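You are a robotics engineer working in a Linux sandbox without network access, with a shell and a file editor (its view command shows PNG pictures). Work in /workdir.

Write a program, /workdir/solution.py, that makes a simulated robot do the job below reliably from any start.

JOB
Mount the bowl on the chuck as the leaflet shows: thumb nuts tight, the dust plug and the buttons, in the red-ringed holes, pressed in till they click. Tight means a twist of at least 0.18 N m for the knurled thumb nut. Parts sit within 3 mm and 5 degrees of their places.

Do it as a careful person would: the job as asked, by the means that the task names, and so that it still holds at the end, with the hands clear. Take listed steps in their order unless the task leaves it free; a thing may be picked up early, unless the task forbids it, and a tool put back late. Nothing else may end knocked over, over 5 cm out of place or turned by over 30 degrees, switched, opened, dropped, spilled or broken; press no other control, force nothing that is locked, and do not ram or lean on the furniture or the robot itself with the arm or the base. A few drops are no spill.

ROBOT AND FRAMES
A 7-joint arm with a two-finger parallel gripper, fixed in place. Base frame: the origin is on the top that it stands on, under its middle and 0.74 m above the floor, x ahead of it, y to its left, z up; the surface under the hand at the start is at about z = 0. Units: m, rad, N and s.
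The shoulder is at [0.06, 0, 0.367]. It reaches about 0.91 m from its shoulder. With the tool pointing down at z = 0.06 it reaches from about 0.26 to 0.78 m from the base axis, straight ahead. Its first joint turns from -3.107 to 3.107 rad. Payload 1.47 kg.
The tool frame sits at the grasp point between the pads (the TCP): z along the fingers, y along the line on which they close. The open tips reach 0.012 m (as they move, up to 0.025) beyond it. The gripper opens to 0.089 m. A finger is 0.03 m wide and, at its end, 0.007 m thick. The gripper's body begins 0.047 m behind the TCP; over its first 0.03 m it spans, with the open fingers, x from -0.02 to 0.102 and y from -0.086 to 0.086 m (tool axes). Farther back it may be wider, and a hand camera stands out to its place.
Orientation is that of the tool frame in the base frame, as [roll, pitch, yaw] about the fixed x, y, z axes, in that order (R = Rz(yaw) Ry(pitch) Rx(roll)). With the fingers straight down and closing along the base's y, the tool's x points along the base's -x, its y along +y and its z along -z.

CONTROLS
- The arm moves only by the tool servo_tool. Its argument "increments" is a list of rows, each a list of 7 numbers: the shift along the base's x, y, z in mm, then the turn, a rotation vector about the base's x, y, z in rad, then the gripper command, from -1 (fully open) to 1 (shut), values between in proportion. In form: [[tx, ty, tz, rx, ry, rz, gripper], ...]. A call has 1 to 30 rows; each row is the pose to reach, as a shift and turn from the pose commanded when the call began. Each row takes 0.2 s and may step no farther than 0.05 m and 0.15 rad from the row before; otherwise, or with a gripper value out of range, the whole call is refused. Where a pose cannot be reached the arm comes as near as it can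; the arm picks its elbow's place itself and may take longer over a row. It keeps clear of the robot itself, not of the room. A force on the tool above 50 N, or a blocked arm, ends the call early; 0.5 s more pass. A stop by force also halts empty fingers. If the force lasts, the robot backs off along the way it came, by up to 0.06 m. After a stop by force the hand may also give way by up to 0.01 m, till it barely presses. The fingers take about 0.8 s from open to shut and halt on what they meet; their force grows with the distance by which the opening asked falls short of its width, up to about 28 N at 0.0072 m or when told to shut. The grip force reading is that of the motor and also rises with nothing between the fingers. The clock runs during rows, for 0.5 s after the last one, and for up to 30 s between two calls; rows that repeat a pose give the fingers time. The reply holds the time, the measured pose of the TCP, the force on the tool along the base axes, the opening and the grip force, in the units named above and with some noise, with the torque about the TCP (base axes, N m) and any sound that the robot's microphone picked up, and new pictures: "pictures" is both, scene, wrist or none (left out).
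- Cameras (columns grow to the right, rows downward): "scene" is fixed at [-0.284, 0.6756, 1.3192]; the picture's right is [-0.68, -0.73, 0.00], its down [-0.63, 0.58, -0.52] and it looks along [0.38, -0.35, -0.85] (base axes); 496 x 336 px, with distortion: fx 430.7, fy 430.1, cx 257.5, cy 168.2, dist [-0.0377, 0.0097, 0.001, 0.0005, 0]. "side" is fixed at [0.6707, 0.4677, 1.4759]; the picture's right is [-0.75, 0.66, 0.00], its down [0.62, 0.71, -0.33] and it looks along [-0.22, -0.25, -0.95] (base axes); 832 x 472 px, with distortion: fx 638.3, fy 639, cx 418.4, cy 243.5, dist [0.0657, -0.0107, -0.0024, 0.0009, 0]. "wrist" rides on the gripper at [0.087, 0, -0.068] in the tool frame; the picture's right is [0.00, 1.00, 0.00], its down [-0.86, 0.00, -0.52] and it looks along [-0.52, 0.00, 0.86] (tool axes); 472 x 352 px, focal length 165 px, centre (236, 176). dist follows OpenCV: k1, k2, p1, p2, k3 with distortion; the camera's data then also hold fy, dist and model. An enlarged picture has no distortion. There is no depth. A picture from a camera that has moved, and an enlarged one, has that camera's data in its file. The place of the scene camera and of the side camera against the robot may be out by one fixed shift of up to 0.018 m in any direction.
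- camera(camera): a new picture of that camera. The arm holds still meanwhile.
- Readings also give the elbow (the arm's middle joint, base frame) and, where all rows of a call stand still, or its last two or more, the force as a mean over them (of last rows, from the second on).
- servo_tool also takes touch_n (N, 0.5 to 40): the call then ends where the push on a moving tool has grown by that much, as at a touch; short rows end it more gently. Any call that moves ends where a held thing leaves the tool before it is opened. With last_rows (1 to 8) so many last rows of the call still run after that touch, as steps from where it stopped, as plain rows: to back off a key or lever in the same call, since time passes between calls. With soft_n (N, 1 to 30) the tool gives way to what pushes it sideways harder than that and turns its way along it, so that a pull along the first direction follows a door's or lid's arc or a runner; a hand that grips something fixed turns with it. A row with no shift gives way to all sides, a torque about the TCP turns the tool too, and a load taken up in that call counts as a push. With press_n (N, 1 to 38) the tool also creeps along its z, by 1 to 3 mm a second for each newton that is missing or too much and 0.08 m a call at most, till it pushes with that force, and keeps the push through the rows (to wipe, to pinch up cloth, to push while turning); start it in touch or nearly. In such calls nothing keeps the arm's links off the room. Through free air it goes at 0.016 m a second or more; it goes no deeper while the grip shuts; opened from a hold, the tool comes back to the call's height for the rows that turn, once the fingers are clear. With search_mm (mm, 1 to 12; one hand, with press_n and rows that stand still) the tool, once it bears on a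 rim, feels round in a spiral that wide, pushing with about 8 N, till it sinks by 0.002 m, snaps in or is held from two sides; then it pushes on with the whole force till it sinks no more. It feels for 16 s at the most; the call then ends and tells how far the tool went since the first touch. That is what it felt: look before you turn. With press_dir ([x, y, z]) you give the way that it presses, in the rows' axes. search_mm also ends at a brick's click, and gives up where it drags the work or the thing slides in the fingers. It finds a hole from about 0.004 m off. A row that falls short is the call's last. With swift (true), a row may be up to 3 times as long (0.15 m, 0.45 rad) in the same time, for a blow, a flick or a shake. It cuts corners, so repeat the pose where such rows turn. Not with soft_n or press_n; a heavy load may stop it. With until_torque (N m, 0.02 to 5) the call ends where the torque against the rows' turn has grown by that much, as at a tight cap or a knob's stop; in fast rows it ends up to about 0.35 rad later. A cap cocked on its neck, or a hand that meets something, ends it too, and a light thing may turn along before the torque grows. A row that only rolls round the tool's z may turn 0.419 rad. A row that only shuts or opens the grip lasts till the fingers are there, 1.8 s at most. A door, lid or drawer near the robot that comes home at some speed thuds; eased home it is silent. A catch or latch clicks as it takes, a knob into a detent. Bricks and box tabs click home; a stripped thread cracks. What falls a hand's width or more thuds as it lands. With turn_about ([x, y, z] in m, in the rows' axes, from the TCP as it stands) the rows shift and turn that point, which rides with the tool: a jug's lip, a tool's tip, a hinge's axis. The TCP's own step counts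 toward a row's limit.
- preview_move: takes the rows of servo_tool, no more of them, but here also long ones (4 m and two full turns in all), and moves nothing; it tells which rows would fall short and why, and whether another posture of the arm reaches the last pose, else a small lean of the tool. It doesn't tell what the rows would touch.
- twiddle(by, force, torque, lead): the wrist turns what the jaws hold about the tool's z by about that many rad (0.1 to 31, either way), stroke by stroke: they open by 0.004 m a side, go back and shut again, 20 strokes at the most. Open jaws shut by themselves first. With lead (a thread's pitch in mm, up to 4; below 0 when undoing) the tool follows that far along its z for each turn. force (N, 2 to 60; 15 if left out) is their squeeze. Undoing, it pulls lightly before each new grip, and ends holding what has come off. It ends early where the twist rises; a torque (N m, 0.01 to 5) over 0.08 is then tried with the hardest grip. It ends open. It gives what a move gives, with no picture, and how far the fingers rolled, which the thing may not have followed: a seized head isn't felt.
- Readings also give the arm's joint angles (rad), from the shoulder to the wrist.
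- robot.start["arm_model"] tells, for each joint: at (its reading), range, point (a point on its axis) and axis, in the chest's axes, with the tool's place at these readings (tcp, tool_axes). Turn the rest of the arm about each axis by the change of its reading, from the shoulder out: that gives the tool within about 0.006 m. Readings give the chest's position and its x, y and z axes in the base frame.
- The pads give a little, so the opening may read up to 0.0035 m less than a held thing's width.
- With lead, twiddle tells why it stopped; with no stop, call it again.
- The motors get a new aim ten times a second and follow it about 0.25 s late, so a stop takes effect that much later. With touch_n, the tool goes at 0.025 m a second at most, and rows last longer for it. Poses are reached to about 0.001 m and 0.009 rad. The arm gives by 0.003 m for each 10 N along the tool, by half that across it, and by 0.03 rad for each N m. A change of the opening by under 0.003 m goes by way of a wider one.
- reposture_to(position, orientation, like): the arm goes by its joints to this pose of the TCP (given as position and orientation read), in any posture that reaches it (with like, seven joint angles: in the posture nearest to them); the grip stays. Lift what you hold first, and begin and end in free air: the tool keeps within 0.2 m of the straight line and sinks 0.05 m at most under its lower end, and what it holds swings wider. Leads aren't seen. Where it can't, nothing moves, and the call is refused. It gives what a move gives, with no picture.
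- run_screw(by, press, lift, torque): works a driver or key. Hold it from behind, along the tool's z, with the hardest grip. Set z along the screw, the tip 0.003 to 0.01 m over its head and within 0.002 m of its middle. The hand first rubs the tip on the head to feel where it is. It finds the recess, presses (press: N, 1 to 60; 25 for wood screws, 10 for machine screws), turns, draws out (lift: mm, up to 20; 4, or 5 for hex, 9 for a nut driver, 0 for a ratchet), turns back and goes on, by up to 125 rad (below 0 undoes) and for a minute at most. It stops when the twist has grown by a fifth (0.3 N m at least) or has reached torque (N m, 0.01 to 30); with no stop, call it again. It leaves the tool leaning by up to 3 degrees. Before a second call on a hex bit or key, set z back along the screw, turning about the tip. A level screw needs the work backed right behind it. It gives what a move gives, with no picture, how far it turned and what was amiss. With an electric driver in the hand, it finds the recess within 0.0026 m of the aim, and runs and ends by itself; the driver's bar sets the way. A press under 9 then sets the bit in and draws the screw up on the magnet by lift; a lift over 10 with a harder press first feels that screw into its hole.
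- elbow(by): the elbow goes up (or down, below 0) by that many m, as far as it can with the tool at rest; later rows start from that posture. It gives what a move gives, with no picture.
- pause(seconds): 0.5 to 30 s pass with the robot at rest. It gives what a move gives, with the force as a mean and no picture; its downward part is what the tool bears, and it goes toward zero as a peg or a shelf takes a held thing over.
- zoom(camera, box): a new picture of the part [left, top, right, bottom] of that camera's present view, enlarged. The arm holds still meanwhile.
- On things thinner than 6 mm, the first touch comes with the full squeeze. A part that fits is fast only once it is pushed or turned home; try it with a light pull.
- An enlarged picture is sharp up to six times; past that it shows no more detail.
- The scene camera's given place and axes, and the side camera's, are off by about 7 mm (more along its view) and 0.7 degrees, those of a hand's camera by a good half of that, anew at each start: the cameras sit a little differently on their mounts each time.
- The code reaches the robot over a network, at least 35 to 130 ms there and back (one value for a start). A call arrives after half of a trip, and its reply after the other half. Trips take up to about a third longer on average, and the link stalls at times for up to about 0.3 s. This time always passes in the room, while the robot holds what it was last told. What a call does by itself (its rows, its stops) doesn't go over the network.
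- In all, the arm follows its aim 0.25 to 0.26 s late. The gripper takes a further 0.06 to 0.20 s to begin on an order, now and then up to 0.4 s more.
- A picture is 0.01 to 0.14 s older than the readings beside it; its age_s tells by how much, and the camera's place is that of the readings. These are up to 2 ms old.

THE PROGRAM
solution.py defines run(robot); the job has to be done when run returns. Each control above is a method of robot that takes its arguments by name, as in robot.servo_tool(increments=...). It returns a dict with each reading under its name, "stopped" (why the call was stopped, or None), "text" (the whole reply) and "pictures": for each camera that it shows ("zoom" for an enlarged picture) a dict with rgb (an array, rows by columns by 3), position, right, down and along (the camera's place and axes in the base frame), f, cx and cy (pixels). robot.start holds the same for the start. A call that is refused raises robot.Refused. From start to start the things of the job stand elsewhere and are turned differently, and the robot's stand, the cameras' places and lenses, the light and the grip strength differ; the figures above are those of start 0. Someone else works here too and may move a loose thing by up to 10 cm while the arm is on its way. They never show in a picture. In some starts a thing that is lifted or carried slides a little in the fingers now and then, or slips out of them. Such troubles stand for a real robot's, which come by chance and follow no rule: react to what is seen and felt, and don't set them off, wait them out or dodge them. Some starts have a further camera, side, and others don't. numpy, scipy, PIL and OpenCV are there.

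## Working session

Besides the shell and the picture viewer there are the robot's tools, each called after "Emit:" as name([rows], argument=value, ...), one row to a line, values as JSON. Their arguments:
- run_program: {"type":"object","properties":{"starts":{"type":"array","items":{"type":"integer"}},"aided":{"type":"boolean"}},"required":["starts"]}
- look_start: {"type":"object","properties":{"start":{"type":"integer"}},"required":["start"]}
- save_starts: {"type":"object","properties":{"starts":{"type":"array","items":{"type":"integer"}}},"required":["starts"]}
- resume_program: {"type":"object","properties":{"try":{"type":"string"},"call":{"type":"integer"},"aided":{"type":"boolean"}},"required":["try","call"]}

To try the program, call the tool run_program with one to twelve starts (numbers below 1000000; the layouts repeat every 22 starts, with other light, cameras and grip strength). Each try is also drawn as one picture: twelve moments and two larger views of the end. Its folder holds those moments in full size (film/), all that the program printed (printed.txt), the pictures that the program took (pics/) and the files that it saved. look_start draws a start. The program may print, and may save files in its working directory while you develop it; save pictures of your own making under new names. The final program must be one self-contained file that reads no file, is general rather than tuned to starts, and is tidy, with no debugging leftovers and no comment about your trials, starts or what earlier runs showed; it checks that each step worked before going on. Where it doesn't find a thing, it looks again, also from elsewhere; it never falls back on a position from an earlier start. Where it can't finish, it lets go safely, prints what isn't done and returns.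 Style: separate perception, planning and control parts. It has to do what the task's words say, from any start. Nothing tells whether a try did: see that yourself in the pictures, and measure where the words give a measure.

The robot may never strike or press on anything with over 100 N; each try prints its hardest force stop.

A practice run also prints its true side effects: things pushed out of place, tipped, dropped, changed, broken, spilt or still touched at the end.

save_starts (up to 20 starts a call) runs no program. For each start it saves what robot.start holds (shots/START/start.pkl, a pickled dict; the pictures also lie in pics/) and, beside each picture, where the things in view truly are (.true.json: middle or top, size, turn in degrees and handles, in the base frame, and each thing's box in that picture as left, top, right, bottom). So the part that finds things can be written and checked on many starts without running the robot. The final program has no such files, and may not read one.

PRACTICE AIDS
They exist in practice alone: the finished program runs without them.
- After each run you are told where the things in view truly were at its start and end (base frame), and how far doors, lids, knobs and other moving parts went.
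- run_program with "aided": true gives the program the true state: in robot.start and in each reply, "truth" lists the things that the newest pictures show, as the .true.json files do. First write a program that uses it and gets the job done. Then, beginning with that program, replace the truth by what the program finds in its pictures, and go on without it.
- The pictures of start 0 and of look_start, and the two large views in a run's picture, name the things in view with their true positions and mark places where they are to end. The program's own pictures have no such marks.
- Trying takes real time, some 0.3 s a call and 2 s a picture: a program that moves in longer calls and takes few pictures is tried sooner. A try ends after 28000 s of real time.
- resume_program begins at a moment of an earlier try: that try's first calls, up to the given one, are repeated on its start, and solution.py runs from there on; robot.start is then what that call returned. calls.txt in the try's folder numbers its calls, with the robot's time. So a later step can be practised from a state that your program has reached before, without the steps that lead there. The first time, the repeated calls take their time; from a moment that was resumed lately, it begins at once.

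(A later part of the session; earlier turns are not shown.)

```bash
cd /workdir && sed -n 330,600p src/e_job.py; cat t56.py; cat t53.py
```

```text
    def still_holds(self):
        """Whether the taken part is between the fingers at all, if perhaps turned."""
        self.hold = replace(self.hold, width=self.arm.opening) if self.hold and self.arm.opening > 0.002 else None
        return self.hold is not None

    def recover(self, thing, setback):
        """Empties the hand after a setback with a part, and looks again at where it happened."""
        thing.failures += 1
        while self.hold or setback:
            no_hold, setback = isinstance(setback, NoHold), None
            with contextlib.suppress(Setback):
                self.arm.rise_to(0.2 if self.still_holds() else 0.13)
                if self.hold:
                    thing = self.put_down()
                elif no_hold:
                    self.make_room(thing)
        lost, self.taken = self.taken, None
        if lost:
            ends = lost.spot[:2, 3], self.arm.tool[:2, 3]
            self.search(lost.kind, np.linspace(*ends, int(np.linalg.norm(ends[1] - ends[0]) / 0.15 + 1.5)))
            return
        if thing.perched or self.scene.may_be_perched(thing):
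            self.look_on_top(thing.kind, shift(*thing.middle[:2]), max(thing.middle[2], 0.03), 0.05, thing)
        self.look_round(thing.spot[:, 3])

    def stand_clear(self):
        """Sets down what the hand still holds, and lifts the hand."""
        with contextlib.suppress(Setback, Stuck):
            if self.still_holds():
                self.put_down()
        if self.still_holds():
            self.arm.move(shift(z=-lowest(self.arm.tool[None], self.hold.balls())[0]) @ self.arm.aim, 0.005, touch_n=3)
            self.let_go(self.hold.width + 0.01)
        self.arm.rise_to(0.3, 0.02)


class Job(Handler):
    """The leaflet's steps."""

    TWISTS = (0.25, 0.25, 0.25, 0.22, 0.22, 0.21)      # asked of a thumb nut in turn, all with a margin over 0.18 N m

    def run(self):
        self.chuck = self.learn_scene()
        self.seats = seats_on(self.chuck)
        self.clear_round_chuck()
        for seat in self.seats:
            if seat is self.seats_of(BUTTON)[0]:
                self.find_red_holes()
            self.mount(seat)

    def seats_of(self, kind):
        return [seat for seat in self.seats if seat.kind is kind]

    def left_to_do(self):
        mounted = collections.Counter(seat.kind for seat in self.scene.mounted)
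        return [f"{kind.name} ({kind.count - mounted[kind]})" for kind in PARTS if mounted[kind] < kind.count]

    def from_chuck(self, thing):
        return np.linalg.norm(thing.spot[:2, 3] - self.chuck[:2, 3])

    def would_be_hemmed_in(self, thing):
        """Whether a part would be hard to get at once the jaws are on."""
        self.scene.mounted = self.seats[:-1]
        ways = self.planner.take(thing, self.seats_of(thing.kind)[0], self.arm.posture)
        self.scene.mounted = []
        return not ways or ways[0].cost > 4

    def clear_round_chuck(self):
        """Moves away the small parts that the jaws would hem in."""
        cleared = set()
        for _ in range(30):
            waiting = [thing for thing in self.scene.loose(NUT) + self.scene.loose(BUTTON)
                       if self.from_chuck(thing) < 0.27 and thing not in cleared and thing.failures < 4]
            if not waiting:
                return
            thing = min(waiting, key=lambda thing: (thing.failures, self.from_chuck(thing)))
            try:
                self.inspect(thing)
                if self.would_be_hemmed_in(thing):
                    self.take(thing, None)
                    thing = self.put_down()
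                cleared.add(thing)
            except Setback as setback:
                self.recover(thing, setback)

    def mount(self, seat):
        """Finds a part for the seat, stands it up if need be, and makes it fast there."""
        kind, thing = seat.kind, None
        for attempt in range(16):
            if attempt == 8 or not self.scene.loose(kind):
                self.search(kind)
            if not self.scene.loose(kind):
                raise Stuck(f"no further {kind.name} was found")
            if thing not in self.scene.things:
                thing = min(self.scene.loose(kind), key=lambda thing: (thing.failures, self.from_chuck(thing)))
            try:
                self.inspect(thing)
                self.take(thing, seat)
                if self.hold.ends == "seated":
                    return self.fit(seat)
                thing = self.put_down()
            except Setback as setback:
                self.recover(thing, setback)
                thing = None
        raise Stuck(f"a {kind.name} could not be mounted")

    def fit(self, seat):
        """Brings the held part to its seat, makes it fast there, and checks that it is."""
        arm, kind, clicks = self.arm, seat.kind, self.arm.clicks
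        for _ in range(2):
            way = self.carry(lambda: self.planner.seat(seat, [self.hold], arm.posture))
            if way is None:
                raise Setback(f"the {kind.name} cannot be brought over its seat")
            if self.insert(kind, way.poses[2]):
                break
            self.planner.spoilt.append(way.goal)
            self.withdraw(way, 0.004)
        else:
            raise Setback(f"the {kind.name} does not go onto its seat")
        if kind is NUT:
            self.screw_down(seat, way)
        else:
            self.let_go(way.opening)
            self.withdraw(way)
        self.scene.mounted.append(seat)
        if kind is JAW:
            self.look_at_rings(seat)
        elif kind is not NUT and not self.is_seen_on(seat):
            self.scene.mounted.remove(seat)
            if kind is BOWL:
                self.scene.things.append(replace(seat, blur=0.0))
                self.taken = None
            raise Setback(f"the {kind.name} is not on its seat")
        self.taken = None
        if kind.clicks:
            self.press_home(seat, clicks)

    def withdraw(self, way, step=0.008):
        self.arm.move(shift(z=way.poses[-1][2, 3] - self.arm.aim[2, 3]) @ self.arm.aim, step)

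    def insert(self, kind, goal):
        """Lowers the held part onto its stud or into its hole; tells whether it went in."""
        arm, clicks = self.arm, self.arm.clicks

        def left():
            self.check_grip()
            return arm.tool[2, 3] - goal[2, 3]

        if not arm.move(shift(z=kind.lead_in + 0.008) @ goal, 0.005, touch_n=4):
            return False
        arm.move(shift(z=-0.004) @ goal, 0.001, touch_n=3)
        if kind is NUT:
            if left() > kind.lead_in - 0.001:
                arm.feel_for_hole(8, 3)
            return left() < kind.lead_in + 0.002
        within = 0.003 if kind is JAW else 0.55 * kind.lead_in
        if kind.clicks and left() < kind.lead_in - 0.0015 and arm.clicks == clicks:
            arm.move(shift(z=-0.004) @ goal, 0.001, touch_n=11)
        for _ in range(2):
            if left() > within and arm.clicks == clicks:
                arm.feel_for_hole(8 if kind is BOWL else 12, 4)
            if kind.clicks and left() < kind.lead_in and arm.clicks == clicks:
                arm.move(shift(z=-0.008) @ goal, 0.001, touch_n=18)
        if kind is BOWL and left() < within and np.linalg.norm(pose_gap(arm.tool, goal)[0][:2]) > 0.001:
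            arm.move(shift(z=0.004) @ arm.aim, 0.002)
            arm.move(shift(z=0.003) @ goal, 0.001, touch_n=4)
            arm.move(shift(z=-0.004) @ goal, 0.001, touch_n=3)
        return left() < within or arm.clicks > clicks

    def screw_down(self, seat, way):
        """Turns the nut on its stud till it is tight, and feels whether it is down on its jaw."""
        arm = self.arm
        for _ in range(8):
            tight = self.tighten(way.goal)
            self.let_go(NUT.width + 0.008)
            self.withdraw(way)
            excess = self.press_top(seat, 3)
            if excess < -0.002:
                raise Setback("the thumb nut is not on its stud")
            if tight and excess < 0.0015:
                return
            self.planner.spoilt.append(way.goal)
            way = self.travel(self.planner.seat(seat, holds_to_mount(NUT), arm.posture))
            if way is None:
                break
            arm.move(shift(z=excess) @ way.goal, 0.005, touch_n=4)
        raise Stuck("a thumb nut does not get tight on its jaw")

    def tighten(self, goal):
        """Turns the nut down, and follows it with the tool as far as the goal; tells whether it got tight."""
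        arm, height = self.arm, self.arm.tool[2, 3] - goal[2, 3]
        for asked in self.TWISTS:
            turns, twist = arm.twiddle(THREAD_PITCH if height > 0.001 else 0.0001, asked)
            if twist is None or twist >= min(self.TWISTS):
                return twist is not None
            height = max(height - turns * THREAD_PITCH, 0)
            lag = arm.tool[2, 3] - goal[2, 3] - height
            if abs(lag) > 0.001:
                arm.move(shift(z=-lag) @ arm.aim, 0.005, touch_n=4)
        return False

    def press_home(self, seat, clicks):
        """Presses a part in its hole down flat, till there is one more click and it is felt to be all the way in."""
        for force in (32, 38):
            excess, clicked = self.press_top(seat, force), self.arm.clicks > clicks
            if clicked and excess < 0.0006:
                return
        if excess > (0.002 if clicked else 0.001):
            self.scene.mounted.remove(seat)
            raise Stuck(f"a {seat.kind.name} does not click home")

    def press_top(self, seat, force):
        """Presses on a mounted part with the shut fingertips; gives how far it stands over its seat."""
        arm, way = self.arm, self.travel(self.planner.presses(seat, self.arm.posture))
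        if way is None:
            raise Stuck(f"the top of a {seat.kind.name} cannot be reached")
        if arm.move(shift(z=0.004 + seat.kind.clicks * seat.kind.lead_in / 2) @ way.goal, 0.005, touch_n=4):
            arm.move(shift(z=-0.002 - 0.0004 * force) @ way.goal, 0.001, touch_n=force)
        excess = arm.tool[2, 3] - way.goal[2, 3]
        self.withdraw(way, 0.015)
        return excess

    def is_seen_on(self, seat):
        """Looks whether the part that was just let go is on its seat."""
        radius = 0.02 + seat.kind.radius
        views = itertools.chain([self.eye.close_up(seat.middle, radius)], self.views_of(seat.middle, radius, seat))
        return any(shows_mounted(view, seat) for view in views)

    def look_at_rings(self, jaw):
        """The middles of the red rings of a jaw on its seat."""
        rings = [None] * len(RED_HOLES)
        for view in self.views_of(apply(jaw.frame, RED_HOLES.mean(0)), 0.07, jaw):
            rings = [new if known is None else known for known, new in zip(rings, red_rings(view, jaw.frame, 0.004))]
            if all(ring is not None for ring in rings):
                return rings
        raise Stuck("a jaw's red rings are not where they belong")

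    def find_red_holes(self):
        """Puts the buttons' seats into the red rings."""
        rings = [ring for jaw in self.seats_of(JAW) for ring in self.look_at_rings(jaw)]
        for button, ring in zip(self.seats_of(BUTTON), rings):
            button.spot = shift(*ring - BUTTON_PIN * UP)


def run(robot):
    job = Job(robot)
    try:
        job.run()
        print("All parts are mounted.")
    except Exception as trouble:  # whatever stops the job, the hand is to end empty and clear
        print(f"{type(trouble).__name__}: {trouble}. Not mounted: {', '.join(job.left_to_do())}.")
    job.stand_clear()
from t53 import *
run='043_start113'; sc,pl,seats,C=world('035_start3',145); Z=zoomfiles(run); L=lens(run); sc.mounted=seats[:4]
known=sc.fixed+[s for t in sc.mounted for s in t.solids()]
true=Thing(JAW,shift(.142,.175)@spin(np.radians(75)))
for c in [c for c in Z if 246<c<420]:
    v=getview(run,c,L,Z)
    if not v.shows(true.middle,10): continue
    m=widened(v.hidden,2)|v.silhouette([s.outline() for s in known]); o=v.silhouette(true.pieces())
    if (o&~m).sum()<.3*o.sum(): continue
    T=[t for t in detect(v,sc.table,m) if t.kind is JAW]; f,match=measure([v],true,.015)
    print(c,'visible %.2f steel %.2f'%((o&~v.hidden).sum()/o.sum(),(o&v.surfaces['steel']&~v.hidden).sum()/o.sum()),[(t.spot[:2,3].round(3).tolist(),round(np.degrees(t.heading))) for t in T],'measure',f.spot[:2,3].round(3),round(np.degrees(f.heading)),'%.2f'%match)
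from st import *
from pics2 import zoomfiles
import json
def pic(f):
    p=json.load(open(f[:-4]+'.json')); p['rgb']=np.array(Image.open(f).convert('RGB')); return p
def lens(run): return View(pic(sorted(glob.glob(f'runs/{run}/pics/*_wrist.png'))[0]))
def getview(run,call,L=None,Z=None):
    v=View(pic((Z or zoomfiles(run))[call]),L or lens(run)); return v.place(v.given)
if __name__=='__main__':
    run='043_start113'; sc,pl,seats,C=world('035_start3',145); Z=zoomfiles(run); L=lens(run)
    for c in [c for c in Z if c<130 or 186<c<203]:
        v=getview(run,c,L,Z); m=widened(v.hidden,2)|v.silhouette([s.outline() for s in sc.fixed])
        T=[t for t in detect(v,sc.table,m) if np.linalg.norm(t.spot[:2,3]-(.124,.265))<.15]
        if T: print(c,[(t.kind.name,t.spot[:2,3].round(3).tolist(),round(np.degrees(t.heading))) for t in T])
```

```bash
cd /workdir && time python t56.py 2>&1 | tail -40
```

```text
300 visible 1.00 steel 0.73 [] measure [0.146 0.176] 75 0.60
303 visible 0.60 steel 0.45 [] measure [0.14  0.178] 75 0.52
305 visible 0.81 steel 0.55 [] measure [0.141 0.18 ] 75 0.60
309 visible 0.80 steel 0.54 [] measure [0.14  0.174] 74 0.55
318 visible 0.94 steel 0.79 [] measure [0.161 0.172] 49 0.78
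321 visible 0.95 steel 0.83 [] measure [0.149 0.177] 70 0.86
324 visible 0.95 steel 0.75 [([0.175, 0.181], -157)] measure [0.142 0.181] 77 0.78
327 visible 0.92 steel 0.57 [] measure [0.142 0.18 ] 74 0.61
330 visible 0.87 steel 0.60 [] measure [0.14  0.178] 75 0.60
333 visible 0.67 steel 0.50 [] measure [0.14  0.177] 76 0.49
336 visible 0.45 steel 0.39 [] measure [0.14  0.176] 76 0.39
339 visible 0.96 steel 0.77 [] measure [0.145 0.175] 75 0.67
340 visible 0.96 steel 0.77 [] measure [0.145 0.175] 75 0.68
342 visible 0.76 steel 0.55 [] measure [0.141 0.172] 75 0.55
343 visible 0.76 steel 0.58 [] measure [0.14  0.172] 75 0.58
345 visible 0.67 steel 0.47 [] measure [0.139 0.174] 74 0.49
347 visible 0.96 steel 0.69 [] measure [0.144 0.174] 74 0.60
349 visible 0.91 steel 0.67 [] measure [0.144 0.174] 72 0.35
353 visible 0.79 steel 0.54 [] measure [0.14  0.174] 75 0.55
359 visible 0.76 steel 0.49 [] measure [0.146 0.186] 77 0.23
362 visible 0.94 steel 0.79 [] measure [0.162 0.171] 49 0.79
365 visible 0.95 steel 0.83 [] measure [0.162 0.169] 54 0.87
368 visible 0.95 steel 0.74 [([0.177, 0.18], -158)] measure [0.142 0.18 ] 77 0.76
371 visible 0.92 steel 0.58 [] measure [0.141 0.18 ] 74 0.61
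374 visible 0.87 steel 0.60 [] measure [0.14  0.178] 75 0.60
377 visible 0.67 steel 0.51 [] measure [0.14  0.177] 76 0.51
380 visible 0.45 steel 0.39 [] measure [0.14  0.176] 76 0.39
383 visible 0.66 steel 0.46 [] measure [0.139 0.177] 75 0.52
384 visible 0.66 steel 0.49 [] measure [0.139 0.177] 75 0.55
386 visible 1.00 steel 0.68 [] measure [0.146 0.175] 75 0.55
387 visible 1.00 steel 0.71 [] measure [0.146 0.176] 76 0.58
390 visible 0.60 steel 0.44 [] measure [0.14  0.178] 75 0.52
392 visible 0.81 steel 0.55 [] measure [0.141 0.179] 75 0.59
396 visible 0.80 steel 0.54 [] measure [0.14  0.174] 75 0.56
402 visible 0.76 steel 0.49 [] measure [0.145 0.184] 78 0.23
405 visible 0.94 steel 0.79 [] measure [0.161 0.171] 49 0.80
408 visible 0.95 steel 0.83 [] measure [0.149 0.178] 71 0.85
411 visible 0.95 steel 0.75 [([0.142, 0.18], 78)] measure [0.142 0.181] 77 0.78
414 visible 0.92 steel 0.57 [] measure [0.142 0.18 ] 74 0.61
417 visible 0.87 steel 0.59 [] measure [0.14  0.178] 75 0.61
real	0m14.474s
user	0m13.859s
sys	0m0.968s
```

```bash
cd /workdir && cat src/c_plan.py src/c_plan2.py
```

```text
# =============================================================================
# Planning: postures, clearances, routes and grasps
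# =============================================================================

class Chain:
    """Forward and inverse kinematics of the arm, for many postures at once."""

    ROLL_JOINTS = [0, 2, 4, 6]

    def __init__(self, start):
        model, chest = start["arm_model"], np.array(start["chest position"])
        self.low, self.high = np.array(model["range"]).T
        self._describe(np.array(model["axis"]), np.array(model["point"]) + chest)
        tool = shift(*(model["tcp"] + chest))
        tool[:3, :3] = Rotation.from_matrix(np.array(model["tool_axes"]).T).as_matrix()
        upright = self.links(-np.array([model["at"]]))[0]
        self._describe(np.einsum("jab,jb->ja", upright[:, :3, :3], self.axes),
                       np.array([apply(link, point) for link, point in zip(upright, self.points)]))
        self.tool = upright[-1] @ tool

    def _describe(self, axes, points):
        self.axes, self.points = axes / np.linalg.norm(axes, axis=1, keepdims=True), points
        self.cross = np.cross(np.eye(3), self.axes[:, None])

    def links(self, postures):
        """The motion of each link away from the upright posture: (postures, 7, 4, 4)."""
        angle = postures[:, :, None, None]
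        turn = np.eye(3) + np.sin(angle) * self.cross + (1 - np.cos(angle)) * (self.cross @ self.cross)
        motion = np.zeros((len(postures), 7, 4, 4))
        motion[..., :3, :3], motion[..., 3, 3] = turn, 1
        motion[..., :3, 3] = self.points - np.einsum("njab,jb->nja", turn, self.points)
        for joint in range(1, 7):
            motion[:, joint] = motion[:, joint - 1] @ motion[:, joint]
        return motion

    def tool_poses(self, postures):
        return self.links(np.atleast_2d(postures))[:, -1] @ self.tool

    def solve(self, goals, seeds):
        """The postures next to the seeds that reach the goal poses, and which of them do."""
        postures = np.array(seeds, float)
        goals = np.broadcast_to(goals, (len(postures), 4, 4))
        busy = np.arange(len(postures))
        for _ in range(45):
            links = self.links(postures[busy])
            tool = links[:, -1] @ self.tool
            turn = Rotation.from_matrix(goals[busy, :3, :3] @ tool[:, :3, :3].transpose(0, 2, 1))
            error = np.hstack([goals[busy, :3, 3] - tool[:, :3, 3], 0.3 * turn.as_rotvec()])
            axes = np.einsum("njab,jb->nja", links[..., :3, :3], self.axes)
            points = np.einsum("njab,jb->nja", links[..., :3, :3], self.points) + links[..., :3, 3]
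            jacobian = np.concatenate([np.cross(axes, tool[:, None, :3, 3] - points), 0.3 * axes], -1)
            gram = jacobian.transpose(0, 2, 1) @ jacobian + 2e-4 * np.eye(6)
            step = (jacobian @ np.linalg.solve(gram, error[..., None]))[..., 0]
            postures[busy] += step / np.maximum(1, np.abs(step).max(1, keepdims=True) / 0.5)
            busy = busy[np.abs(error).max(1) > 2e-4]
            if not len(busy):
                break
        reached = np.ones(len(postures), bool)
        reached[busy] = False
        return postures, reached

    def room_to_limits(self, postures):
        return np.minimum(postures - self.low, self.high - postures).min(-1)

    def postures_for(self, goals, unusual):
        """Postures within the joint ranges that reach the goals, and the goal of each.

        The usual posture has the elbow over the line to the hand and the wrist not turned over."""
        each = 48 if unusual else 1
        owners = np.repeat(np.arange(len(goals)), each)
        goals = np.asarray(goals)[owners]
        wrist = (goals[:, :2, 3] - 0.25 * goals[:, :2, 2] - ARM_FOOT).T
        lean = 2.2 * (np.linalg.norm(wrist, axis=0) - 0.4)
        seeds = np.zeros((len(goals), 7))
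        seeds[:, 0], seeds[:, 1], seeds[:, 3], seeds[:, 5] = bearing(wrist), lean, 2 - np.maximum(lean, 0), 1
        if unusual:
            seeds += np.random.default_rng(0).uniform(-1, 1, seeds.shape) * (1.6, 1.0, 1.5, 0.5, 3.1, 0, 0)
            seeds[:, 5] = np.cos(seeds[:, 4])
        offset = self.tool_poses(seeds)[:, :3, :3].transpose(0, 2, 1) @ goals[:, :3, :3]
        seeds[:, 6] = np.arctan2(offset[:, 1, 0] - offset[:, 0, 1], offset[:, 0, 0] + offset[:, 1, 1])
        postures, reached = self.solve(goals, seeds)
        postures[:, self.ROLL_JOINTS] = wrap(postures[:, self.ROLL_JOINTS])
        keep = reached & (self.room_to_limits(postures) > 0.06) & (np.abs(postures[:, 2]) < 2)
        return postures[keep], owners[keep]


def carried(tools, balls):
    """The centres of balls that ride on the tool, for each of its poses."""
    return balls[:, :3] @ tools[:, :3, :3].transpose(0, 2, 1) + tools[:, None, :3, 3]


def lowest(tools, balls):
    return (carried(tools, balls)[..., 2] - balls[:, 3]).min(1)


class Space:
    """The solids of the room, and the room that they leave to the hand and the arm."""

    FAR = 0.03
    SHYNESS = 0.012               # the robot keeps this far from its own column

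    def __init__(self, chain, solids, walls):
        self.chain, self.solids, self.walls = chain, solids, walls
        self.links = ARM_BALLS[:, 0].astype(int)

    def _gaps(self, centres, radii, solids):
        """Per row of balls, the least distance to the solids and the walls, up to FAR."""
        gaps = np.full(len(centres), self.FAR)
        middle = centres.mean(1)
        extent = (np.sqrt(((centres - middle[:, None]) ** 2) @ np.ones(3)) + radii).max(1) + self.FAR
        bottom = (centres[..., 2] - radii).min(1) - self.FAR
        for solid in solids:
            near = np.nonzero((solid.distance(middle) < extent) & (solid.top > bottom))[0]
            if len(near):
                gaps[near] = np.minimum(gaps[near], (solid.distance(centres[near]) - radii).min(1))
        for normal, offset in self.walls:
            gaps = np.minimum(gaps, (offset - centres[..., :2] @ normal - radii).min(1))
        return gaps

    def hand_gaps(self, tools, balls):
        """Clearance of balls that ride on the tool from all but the table."""
        return self._gaps(carried(tools, balls), balls[:, 3], self.solids + STAND)

    def headroom(self, points):
        """The mean room that a hand has over these points, at the level of the stand's plate and of the jaws."""
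        lifted = points * (1, 1, 0) + 0.09 * UP
        return np.min([solid.distance(lifted) for solid in self.solids + STAND], 0).clip(max=0.06).mean()

    def arm_gaps(self, postures, balls):
        """Clearance of the arm's links from the room, the stand and the arm itself."""
        links = self.chain.links(postures)
        motion, radii = links[:, self.links], ARM_BALLS[:, 4]
        centres = np.einsum("nkab,kb->nka", motion[..., :3, :3], ARM_BALLS[:, 1:4]) + motion[..., :3, 3]
        moving, inner, outer = self.links >= 1, self.links <= 1, self.links >= 4
        gaps = self._gaps(centres[:, moving], radii[moving] + 0.01, self.solids)
        gaps = np.minimum(gaps, self._gaps(centres[:, moving], radii[moving], STAND[:3] + STAND[4:]))
        gaps = np.minimum(gaps, (centres[..., 2] - radii).min(1) - 0.005)
        tools, coarse = links[:, -1] @ self.chain.tool, balls[balls[:, 3] > 0]
        ends, sizes = np.concatenate([centres[:, outer], carried(tools, coarse)], 1), np.r_[radii[outer], coarse[:, 3]]
        gaps = np.minimum(gaps, self._gaps(ends, sizes + self.SHYNESS, STAND[3:4]))
        apart = np.linalg.norm(ends[:, :, None] - centres[:, None, inner], axis=-1)
        return np.minimum(gaps, (apart - sizes[:, None] - radii[inner]).min((1, 2)))

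    def gaps(self, postures, balls):
        """Clearance of the whole robot, with what it holds."""
        tools = self.chain.tool_poses(postures)
        return np.min([self.hand_gaps(tools, balls), lowest(tools, balls), self.arm_gaps(postures, balls)], 0)


class Router:
    """Finds a way through joint space that keeps the robot clear and the hand low."""

    MARGIN = 0.022
    CEILING = 0.5
    LEVERS = np.array([0.6, 0.6, 0.45, 0.5, 0.3, 0.3, 0.13])

    def __init__(self, space, balls, start, goal):
        self.space, self.chain, self.balls = space, space.chain, balls
        self.ends = np.array([start, goal])
        self.end_gaps = space.gaps(self.ends, balls)

    @classmethod
    def length(cls, first, second):
        return np.linalg.norm((first - second) * cls.LEVERS, axis=-1)

    def is_free(self, first, second):
        """Whether the straight way keeps the margin, which may shrink to that of the route's ends."""
        postures = np.linspace(first, second, int(self.length(first, second) / 0.015) + 2)
        if self.chain.tool_poses(postures)[1:-1, 2, 3].max(initial=0) > self.CEILING:
            return False
        asked = self.end_gaps - 0.002 + 0.1 * self.length(postures[:, None], self.ends)
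        asked = np.minimum(self.MARGIN, asked.min(1))
        return all((self.space.gaps(postures[part], self.balls) >= asked[part]).all()
                   for part in (slice(None, None, -5), slice(None)))

    def find(self):
        """The postures to pass, the goal last; None where there is no way."""
        start, goal = self.ends
        if self.is_free(start, goal):
            return self._split([start, goal])
        drawn_in = [np.array([end[0], -0.45, 0, 2.5, 0, np.pi - 2.05, end[6]]) for end in self.ends]
        for middle, level in itertools.product(([], drawn_in), (0.16, 0.22, 0.3, 0.37)):
            tools = self.chain.tool_poses(self.ends)
            tools[:, 2, 3] = np.maximum(tools[:, 2, 3], level)
            raised, reached = self.chain.solve(tools, self.ends)
            usable = reached & (self.chain.room_to_limits(raised) > 0.02)
            first, last = np.where(usable[:, None], raised, self.ends)
            route = [start, first, *middle, last, goal]
            if all(self.is_free(*leg) for leg in zip(route, route[1:])):
                return self._split(self._shorten(route))
        route = self._grow_trees()
        return route and self._split(self._shorten(route))

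    def _shorten(self, route):
        if len(route) <= 2:
            return route
        ahead = next((i for i in range(len(route) - 1, 1, -1) if self.is_free(route[0], route[i])), 1)
        return [route[0]] + self._shorten(route[ahead:])

    def _split(self, route):
        """The route after its start, in legs on which the tool keeps near the straight line."""
        stops = []
        for first, second in zip(route, route[1:]):
            way = self.chain.tool_poses(np.linspace(first, second, 9))[:, :3, 3]
            stray = np.linalg.norm(way - np.linspace(way[0], way[-1], 9), axis=1).max()
            if stray > 0.12 or way[:, 2].min() < min(way[0, 2], way[-1, 2]) - 0.03:
                stops += self._split([first, (first + second) / 2, second])
            else:
                stops.append(second)
        return stops

    def _grow_trees(self):
        """Grows random trees from both ends till they meet."""
        random = np.random.default_rng(0)
        trees = [[[end]] for end in self.ends]
        for attempt in range(700):
            own, other = trees[attempt % 2], trees[1 - attempt % 2]
            aim = self.ends[0] + random.random() * (self.ends[1] - self.ends[0])
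            aim = aim + random.normal(0, 0.3 + attempt / 700, 7)
            aim = np.clip(aim, self.chain.low + 0.06, self.chain.high - 0.06)
            branch = min(own, key=lambda path: self.length(path[-1], aim))
            aim = branch[-1] + (aim - branch[-1]) * min(1, 0.25 / self.length(branch[-1], aim))
            if self.is_free(branch[-1], aim):
                own.append(branch + [aim])
                meeting = min(other, key=lambda path: self.length(path[-1], aim))
                if self.is_free(aim, meeting[-1]):
                    route = own[-1] + meeting[::-1]
                    return route if attempt % 2 == 0 else route[::-1]
        return None


TIP_CLEARANCE = 0.0025
ALL_ROUND = np.radians(np.arange(0, 360, 15))
TILTS = (-0.7, -0.5, -0.3, 0, 0.25, 0.5, 0.7, 0.9, 1.05, 1.15)
TONGUE_SITE = shift(0.0415 - JAW_AT)
WING_WIDTH = 0.061
WING_SITES = [shift(0.0905 - JAW_AT, y) @ spin(turn) for y in (-0.033, 0.033) for turn in (np.pi / 2, -np.pi / 2)]


@dataclass(eq=False)
class Hold:
    """A way to hold a part: the tool's pose in the part's frame, and what the part can do from there."""

    kind: Kind
    tool: np.ndarray
    width: float
    cost: float
    ends: str = "seated"          # or the stance in which it is put back on the table
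    hangs: bool = False           # it has tipped in the fingers, by a quarter turn at the most

    def overhang(self):
        """The level vector from the fingertips to the part's far end, in the part's frame."""
        along = np.cross(self.tool[:3, 1], UP)
        reaches = (np.vstack(self.kind.pieces) - (self.tool @ PINCH)[:3, 3]) @ along
        return along * reaches[np.abs(reaches).argmax()]

    def balls(self):
        """Balls that cover the shut hand and the part, in the tool frame."""
        points = np.vstack([piece[::4 if self.kind.is_round else 1] for piece in self.kind.pieces])
        points = np.vstack([points, (points + np.roll(points, 2, 0)) / 2])
        if self.hangs:
            points = np.vstack([points, points * 0.5 - np.linalg.norm(self.overhang()) * UP])
        points = apply(np.linalg.inv(self.tool), points)
        return np.vstack([hand_balls(self.width), np.c_[points, np.full(len(points), 0.0005)]])


def holding_pose(kind, width, lean, rests):
    """The tool's pose in a part's frame, as deep as leaves the fingertips clear of what the part rests on.

    Rests, the present one first, count in quarter turns from upright: 1 and -1 are lying, 2 is inverted."""
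    turned, tip = tool_down(0, lean), tip_reach(width)
    corners = apply(turned, [(-PAD_HALF_WIDTH, 0, tip), (PAD_HALF_WIDTH, 0, tip)])
    tilt = wrap(lean - rests[0] * np.pi / 2)
    pinch = apply(turned, (-0.008 * np.clip(tilt / 0.6, -1, 1) * kind.is_round, 0, tip - 0.008))
    x, z = -pinch[0], kind.waist - pinch[2]
    if 0 in rests:
        z = (TIP_CLEARANCE if any(rests) else kind.tips_at) - corners[:, 2].min()
    if 2 in rests:
        z = kind.height - TIP_CLEARANCE - corners[:, 2].max()
    for side in {1, -1} & set(rests):
        x = side * (kind.radius - TIP_CLEARANCE - (side * corners[:, 0]).max())
    return shift(x, 0, z) @ turned


def holds_to_mount(kind):
    """Holds on an upright part with which it can go to its seat. A jaw is held by its tongue."""
    sites = [(TONGUE_SITE, 0), (TONGUE_SITE @ spin(np.pi), 1.5)] if kind is JAW else [(shift(), 0)]
    return [Hold(kind, site @ holding_pose(kind, kind.width, lean, [0]), kind.width, cost + 2 * abs(lean))
            for site, cost in sites for lean in kind.leans]


def holds_to_turn(kind, stance):
    """Holds with which a fallen part can be put down a quarter turn nearer to upright."""
< truncated lines 296-326 >
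...ddle of a perched part, however it lies."""
    width, sunk = max(kind.width, kind.height), shift(z=kind.waist - 0.007 - kind.tips_at)
    return [Hold(kind, shift(-back * np.sign(tilt), 0, up) @ sunk @ holding_pose(kind, width, tilt, [0]), width,
                 abs(tilt) + 200 * (up + back), "upright")
            for tilt in TILTS for back, up in ((0, 0), (0, 0.004), (0.005, 0.002))]


@dataclass(eq=False)
class Way:
    """Poses that the tool passes in straight lines: in from free air, to the goal in the middle, and out again."""

    poses: np.ndarray
    cost: float
    hold: Hold = None
    opening: float = FULL_OPENING
    thing: Thing = None           # the part as it stands at the goal
    rolls: bool = False           # the wrist needs room to roll both ways at the goal
    posture: np.ndarray = None    # at the first pose

    @property
    def goal(self):
        return self.poses[len(self.poses) // 2]


def aimed_at(target, heading, tilt, ray, distance):
    """The tool's pose at which its camera sees the target so far off, `ray` away from the fingers' direction."""
    sight = distance * np.array([-np.sin(ray), 0, np.cos(ray)])
    return shift(*target) @ tool_down(heading, tilt) @ shift(*-(CAMERA_ON_TOOL + sight))


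class Planner:
    """Chooses viewpoints, holds and ways that keep the robot clear of the scene."""

    FLOOR = 0.075                 # routes stay above this, as loose things may have been moved
    HOVER, HOVER_ON_CHUCK = 0.10, 0.145
    SHOVE = 0.035

    def __init__(self, chain, scene):
        self.chain, self.scene = chain, scene
        self.spoilt = []          # goals at which something went wrong

    def space(self, without=None, floor=False):
        solids = self.scene.solids(without) + [cylinder(shift(), 1.5, 0, self.FLOOR)] * floor
        return Space(self.chain, solids, self.scene.table.walls())

    def route(self, start, goal, balls):
        return Router(self.space(floor=True), balls, start, goal).find()

    def followable(self, ways, posture, balls, without=None):
        """The ways that the arm can follow, each with a posture to begin in; the best first."""
        if not ways:
            return []
        space = self.space(without)
        ways = sorted((replace(way, cost=way.cost + self._doubt(way)) for way in ways), key=lambda way: way.cost)
        poses = np.array([way.poses for way in ways])
        usual, unusual = self.chain.postures_for(poses[:, 0], False), self.chain.postures_for(poses[:40, 0], True)
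        near, reached = self.chain.solve(poses[:40, 0], np.tile(posture, (len(poses[:40]), 1)))
        firsts = np.vstack([usual[0], unusual[0], near[reached]])
        owners = np.concatenate([usual[1], unusual[1], np.nonzero(reached)[0]])
        if not len(firsts):
            return []
        postures, gaps, room = firsts, np.inf, np.inf
        for step in range(poses.shape[1]):
            postures, reached = self.chain.solve(poses[owners, step], postures)
            gaps = np.minimum(gaps, np.where(reached, space.arm_gaps(postures, balls), -1))
            room = np.minimum(room, np.minimum(self.chain.room_to_limits(postures), postures[:, 3] - 0.45))
        costs = np.array([way.cost for way in ways])[owners] + 0.6 * Router.length(firsts, posture)
        costs += 50 * np.maximum(0.025 - gaps, 0) + 4 * np.maximum(0.3 - room, 0)
        costs += 0.5 * np.abs(firsts[:, 2]) + 0.3 * np.abs(firsts[:, 4])
        costs += 2 * np.maximum(np.abs(firsts[:, 6]) - 1.2, 0) * np.array([way.rolls for way in ways])[owners]
        order = [index for index in np.argsort(costs) if gaps[index] > 0.003 and room[index] > 0.06]
        return [replace(ways[owners[index]], cost=costs[index], posture=firsts[index]) for index in order]

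    def _doubt(self, way):
        """The added cost of a way for its likeness to those that went wrong."""
        gaps = [np.linalg.norm(pose_gap(way.goal, goal), axis=1) for goal in self.spoilt]
        return sum(4 * max(1 - move / 0.03 - turn / 0.8, 0) for move, turn in gaps)

    def viewpoints(self, target, distance, posture, without=None, like=-UP, unlike=()):
        """Poses from which the hand camera sees a point, in a direction near to one and far from others."""
        choices = np.array(list(itertools.product(np.radians(np.arange(0, 360, 24)), (-0.45, 0, 0.35, 0.7, 1.0),
                                                  (0.03, 0.5), distance + np.array([0, 0.08, 0.2]))))
        tools = np.array([aimed_at(target, *choice) for choice in choices])
        _, tilts, _, distances = choices.T
        sights = (target - (tools @ np.r_[CAMERA_ON_TOOL, 1])[:, :3]) / distances[:, None]
        costs = 5 * (distances - distance) + 0.3 * np.abs(tilts)
        costs += np.arccos(np.clip(sights @ like, -1, 1)) * (3 if like[2] > -1 else 0.3 if unlike else 1.5)
        for other in unlike:
            costs += 6 * np.maximum(0.55 - np.arccos(np.clip(sights @ other, -1, 1)), 0)
        along = np.linspace(0.02, distance, 20)
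        lines = target - along[:, None] * sights[:, None]
        beside = np.min([solid.distance(lines) for solid in self.scene.solids(without) + STAND], (0, 2))
        costs += 150 * np.maximum(0.02 - beside, 0)
        balls = hand_balls(FULL_OPENING)
        gaps = self.space(floor=True).hand_gaps(tools, balls)
        ways = [Way(tool[None], cost) for tool, cost, gap, free in zip(tools, costs, gaps, beside)
                if gap > 0.015 and free > 0]
        return self.followable(ways, posture, balls)

    def _legs(self, space, goals, balls, sidesteps, height):
        """For each goal, the roomiest way up to free air by one of the sidesteps.

        Gives the ways' poses, their room at the goal and at their tightest, and their costs."""
        options = []
        for sidestep in sidesteps:
            near, hover = goals.copy(), goals.copy()
            near[:, :3, 3] += sidestep
            hover[:, :3, 3] = near[:, :3, 3] + np.maximum(height - lowest(near, balls), 0.005)[:, None] * UP
            passed = np.concatenate([np.linspace(goals, near, 7), np.linspace(near, hover, 6)[1:]])
            gaps = space.hand_gaps(passed.reshape(-1, 4, 4), balls).reshape(len(passed), -1)
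            costs = 200 * np.maximum(0.012 - gaps.min(0), 0) + 10 * np.linalg.norm((near - goals)[:, :2, 3], axis=1)
            options.append((np.stack([goals, near, hover], 1), gaps[0], gaps.min(0), costs))
        best = np.argmin([costs for *_, costs in options], 0), np.arange(len(goals))
        return [np.array(column)[best] for column in zip(*options)]

    def _ways(self, thing, hold, purpose):
        """The ways to a part's place with this hold: to "take" it, to "leave" it there, or to "seat" it."""
        space = self.space(thing)
        turns = [0] if not thing.kind.is_round else [0, np.pi] if thing.stance == "lying" else ALL_ROUND
        goals = np.array([thing.frame @ spin(turn) @ hold.tool for turn in turns])
        hand = hand_balls(hold.width + 0.007)
        goals = goals[(space.hand_gaps(goals, hand) > 0.001) & (lowest(goals, hand[hand[:, 3] > 0]) > 0.003)
                      & (goals[:, 2, 2] < -0.2)]
        if not len(goals):
            return []
        outward = np.r_[polar(1, bearing(thing.spot[:2, 3])), 0.3]
        backs = (0.04, 0.08, 0.12) if thing.perched else (0.04, 0.08) if purpose == "take" else ()
        height = self.HOVER_ON_CHUCK if purpose == "seat" or thing.perched else self.HOVER
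        loaded, at_goal, tightest, loaded_costs = self._legs(
            space, goals, hold.balls(), [0.04 * UP] + [back * outward for back in backs], height)
        can_carry = tightest > np.minimum(at_goal, 0.002) - 0.001
        if purpose == "seat" or thing.perched:
            loaded_costs, can_carry = 0, True
        ways = {}
        for spare, narrow in ((0.016, 0.0), (0.007, 0.7)):
            opening = hold.width + spare
            empty, _, tightest, costs = self._legs(
                space, goals, hand_balls(opening), [0.04 * UP] + [-back * goals[:, :3, 2] for back in backs], height)
            costs += hold.cost + narrow + 0.3 * loaded_costs
            inward, away = (loaded, empty) if purpose != "take" else (empty, empty if thing.perched else loaded)
            for index in np.nonzero((tightest > 0.001) & can_carry)[0]:
                if index not in ways or costs[index] < ways[index].cost:
                    ways[index] = Way(np.concatenate([inward[index, :0:-1], away[index]]), costs[index], hold,
                                      opening, thing, rolls=purpose == "seat" and thing.kind is NUT)
        return list(ways.values())

    def _best_ways(self, things, holds, purpose, posture):
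        ways = [way for thing in things for hold in holds for way in self._ways(thing, hold, purpose)]
        return self.followable(ways, posture, hand_balls(holds[0].width + 0.016), things[0]) if ways else []

    def free_spots(self, thing):
        """Places in easy reach with much room round them, the best first and well apart."""
        points = self.scene.table.points[::4, ::4].reshape(-1, 3)
        radius = np.linalg.norm(points[:, :2] - ARM_FOOT, axis=1)
        usable = (self.scene.table.inside(points) > 0.12) & (radius > 0.3) & (radius < 0.68)
        points, radius = points[usable], radius[usable]
        room = np.min([solid.distance(points + 0.01 * UP) for solid in self.scene.solids(thing) + STAND], 0)
        room -= thing.kind.radius
        costs = 30 * np.maximum(0.09 - room, 0) + 4 * np.abs(radius - 0.45)
        costs += np.linalg.norm(points - thing.spot[:3, 3], axis=1) + 10 * (room < 0.02)
        costs += 3 * (np.linalg.norm(points - thing.spot[:3, 3], axis=1) < 0.03) * (thing.failures > 0)
        spots = []
        for _ in range(4):
            spots.append(points[costs.argmin()])
            costs[np.linalg.norm(points - spots[-1], axis=1) < 0.09] = np.inf
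        return spots

    def put_down(self, thing, hold, posture):
        """Ways to put a held part on a free spot of the table, if possible so that it is easy to go on from there."""
        turns = [0] if hold.kind.is_round and hold.ends != "lying" else np.radians(np.arange(-125, 126, 25))
        next_holds = holds_to_turn(hold.kind, hold.ends) or holds_to_mount(hold.kind)[:1]
        for choosy, spot in itertools.product((True, False), self.free_spots(thing)):
            outward = shift(*spot) @ spin(bearing(spot[:2] - ARM_FOOT))
            places = [Thing(hold.kind, outward @ spin(turn), hold.ends) for turn in turns]
            if choosy:
                easy = {way.thing for way in self._best_ways(places, next_holds, "take", posture) if way.cost < 3}
                places = [place for place in places if place in easy]
            ways = self._best_ways(places, [hold], "leave", posture)
            if ways:
                return ways
        return []

    def seat(self, seat, holds, posture):
        return self._best_ways([seat], [hold for hold in holds if not hold.hangs], "seat", posture)

    def presses(self, seat, posture):
        """Ways to press on the top of a mounted part with the shut fingertips, flat if that can be."""
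        space, balls, ways = self.space(seat), hand_balls(0), []
        for lean in seat.kind.leans:
            tips = tool_down(0, lean) @ shift(np.sign(lean) * PAD_HALF_WIDTH, 0, -tip_reach(0))
            goals = np.array([seat.frame @ shift(z=seat.kind.height) @ spin(turn) @ tips for turn in ALL_ROUND])
            legs, _, tightest, costs = self._legs(space, goals, balls, [0.02 * UP], self.HOVER_ON_CHUCK)
            ways += [Way(leg[[2, 0, 2]], cost + 15 * abs(lean), opening=0.0)
                     for leg, gap, cost in zip(legs, tightest, costs) if gap > 0.003]
        return self.followable(ways, posture, balls, seat)

    def take(self, thing, seat, posture):
        """Ways to take a part: straight to its seat if that is easy, else to stand better on the table."""
        if thing.perched:
            return self._best_ways([thing], holds_to_fetch(thing.kind), "take", posture)
        holds = holds_to_turn(thing.kind, thing.stance)
        if seat is not None and thing.stance == "upright":
            costs = {}
            for way in self.seat(seat, holds_to_mount(thing.kind), posture):
                costs.setdefault(way.hold, way.cost)
            holds = [replace(hold, cost=cost - min(costs.values())) for hold, cost in costs.items()]
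        ways = self._best_ways([thing], holds, "take", posture)
        if not ways or (ways[0].cost > 5 and not thing.moves):
            ways += self._best_ways([thing], holds_to_move(thing.kind, thing.stance), "take", posture)
        return sorted(ways, key=lambda way: way.cost)

    def shoves(self, thing, posture):
        """Ways to push a hemmed-in part toward more room with the shut fingertips."""
        space, balls, points = self.space(thing), hand_balls(0), np.vstack(thing.pieces())
        part = np.c_[points[::3], np.zeros(len(points[::3]))]
        ways, headroom = [], space.headroom(points)
        for heading in ALL_ROUND:
            course = shift(*thing.middle[:2]) @ spin(heading)
            stroke = self.SHOVE * course[:3, 0]
            room = space.hand_gaps(np.array([shift(*share * stroke) for share in np.linspace(0, 1, 6)]), part)
            gain = space.headroom(points + stroke) - headroom
            if (room.min() < min(room[0], 0.001) - 0.001 or gain < -0.002
                    or self.scene.table.inside(thing.middle + stroke) < 0.04):
                continue
            behind = apply(np.linalg.inv(course), points)[:, 0].min() - 0.013
            for aside, side, tilt in itertools.product((0, -0.007, 0.007, -0.013, 0.013), (-1, 1), (0, 0.3, 0.6, 0.9)):
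                tool = tool_down(side * np.pi / 2, tilt)
                tips = apply(tool, (0, 0, tip_reach(0)))
                start = course @ shift(behind, aside - tips[1], TIP_CLEARANCE - lowest(tool[None], balls)[0]) @ tool
                cost = 100 * (Space.FAR - room[-1]) - 150 * gain + 40 * abs(aside) + 0.5 * tilt
                ways.append(Way(np.array([start, shift(*stroke + 0.005 * course[:3, 0]) @ start]), cost, opening=0.0))
        strokes = np.array([np.linspace(*way.poses, 6) for way in ways]).reshape(-1, 4, 4)
        ways = [way for way, gaps in zip(ways, space.hand_gaps(strokes, balls).reshape(-1, 6)) if gaps.min() > 0.0015]
        if not ways:
            return []
        ends = np.array([way.poses for way in ways]).reshape(-1, 4, 4)
        legs, _, tightest, costs = self._legs(space, ends, balls, [0.04 * UP, -0.06 * ends[:, :3, 2]], self.HOVER)
        return self.followable([
            replace(way, poses=np.concatenate([inward[::-1], away]), cost=way.cost + 0.3 * cost.sum())
            for way, (inward, away), gaps, cost in zip(
                ways, legs.reshape(-1, 2, 3, 4, 4), tightest.reshape(-1, 2), costs.reshape(-1, 2))
            if gaps.min() > 0.001], posture, balls, thing)
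```

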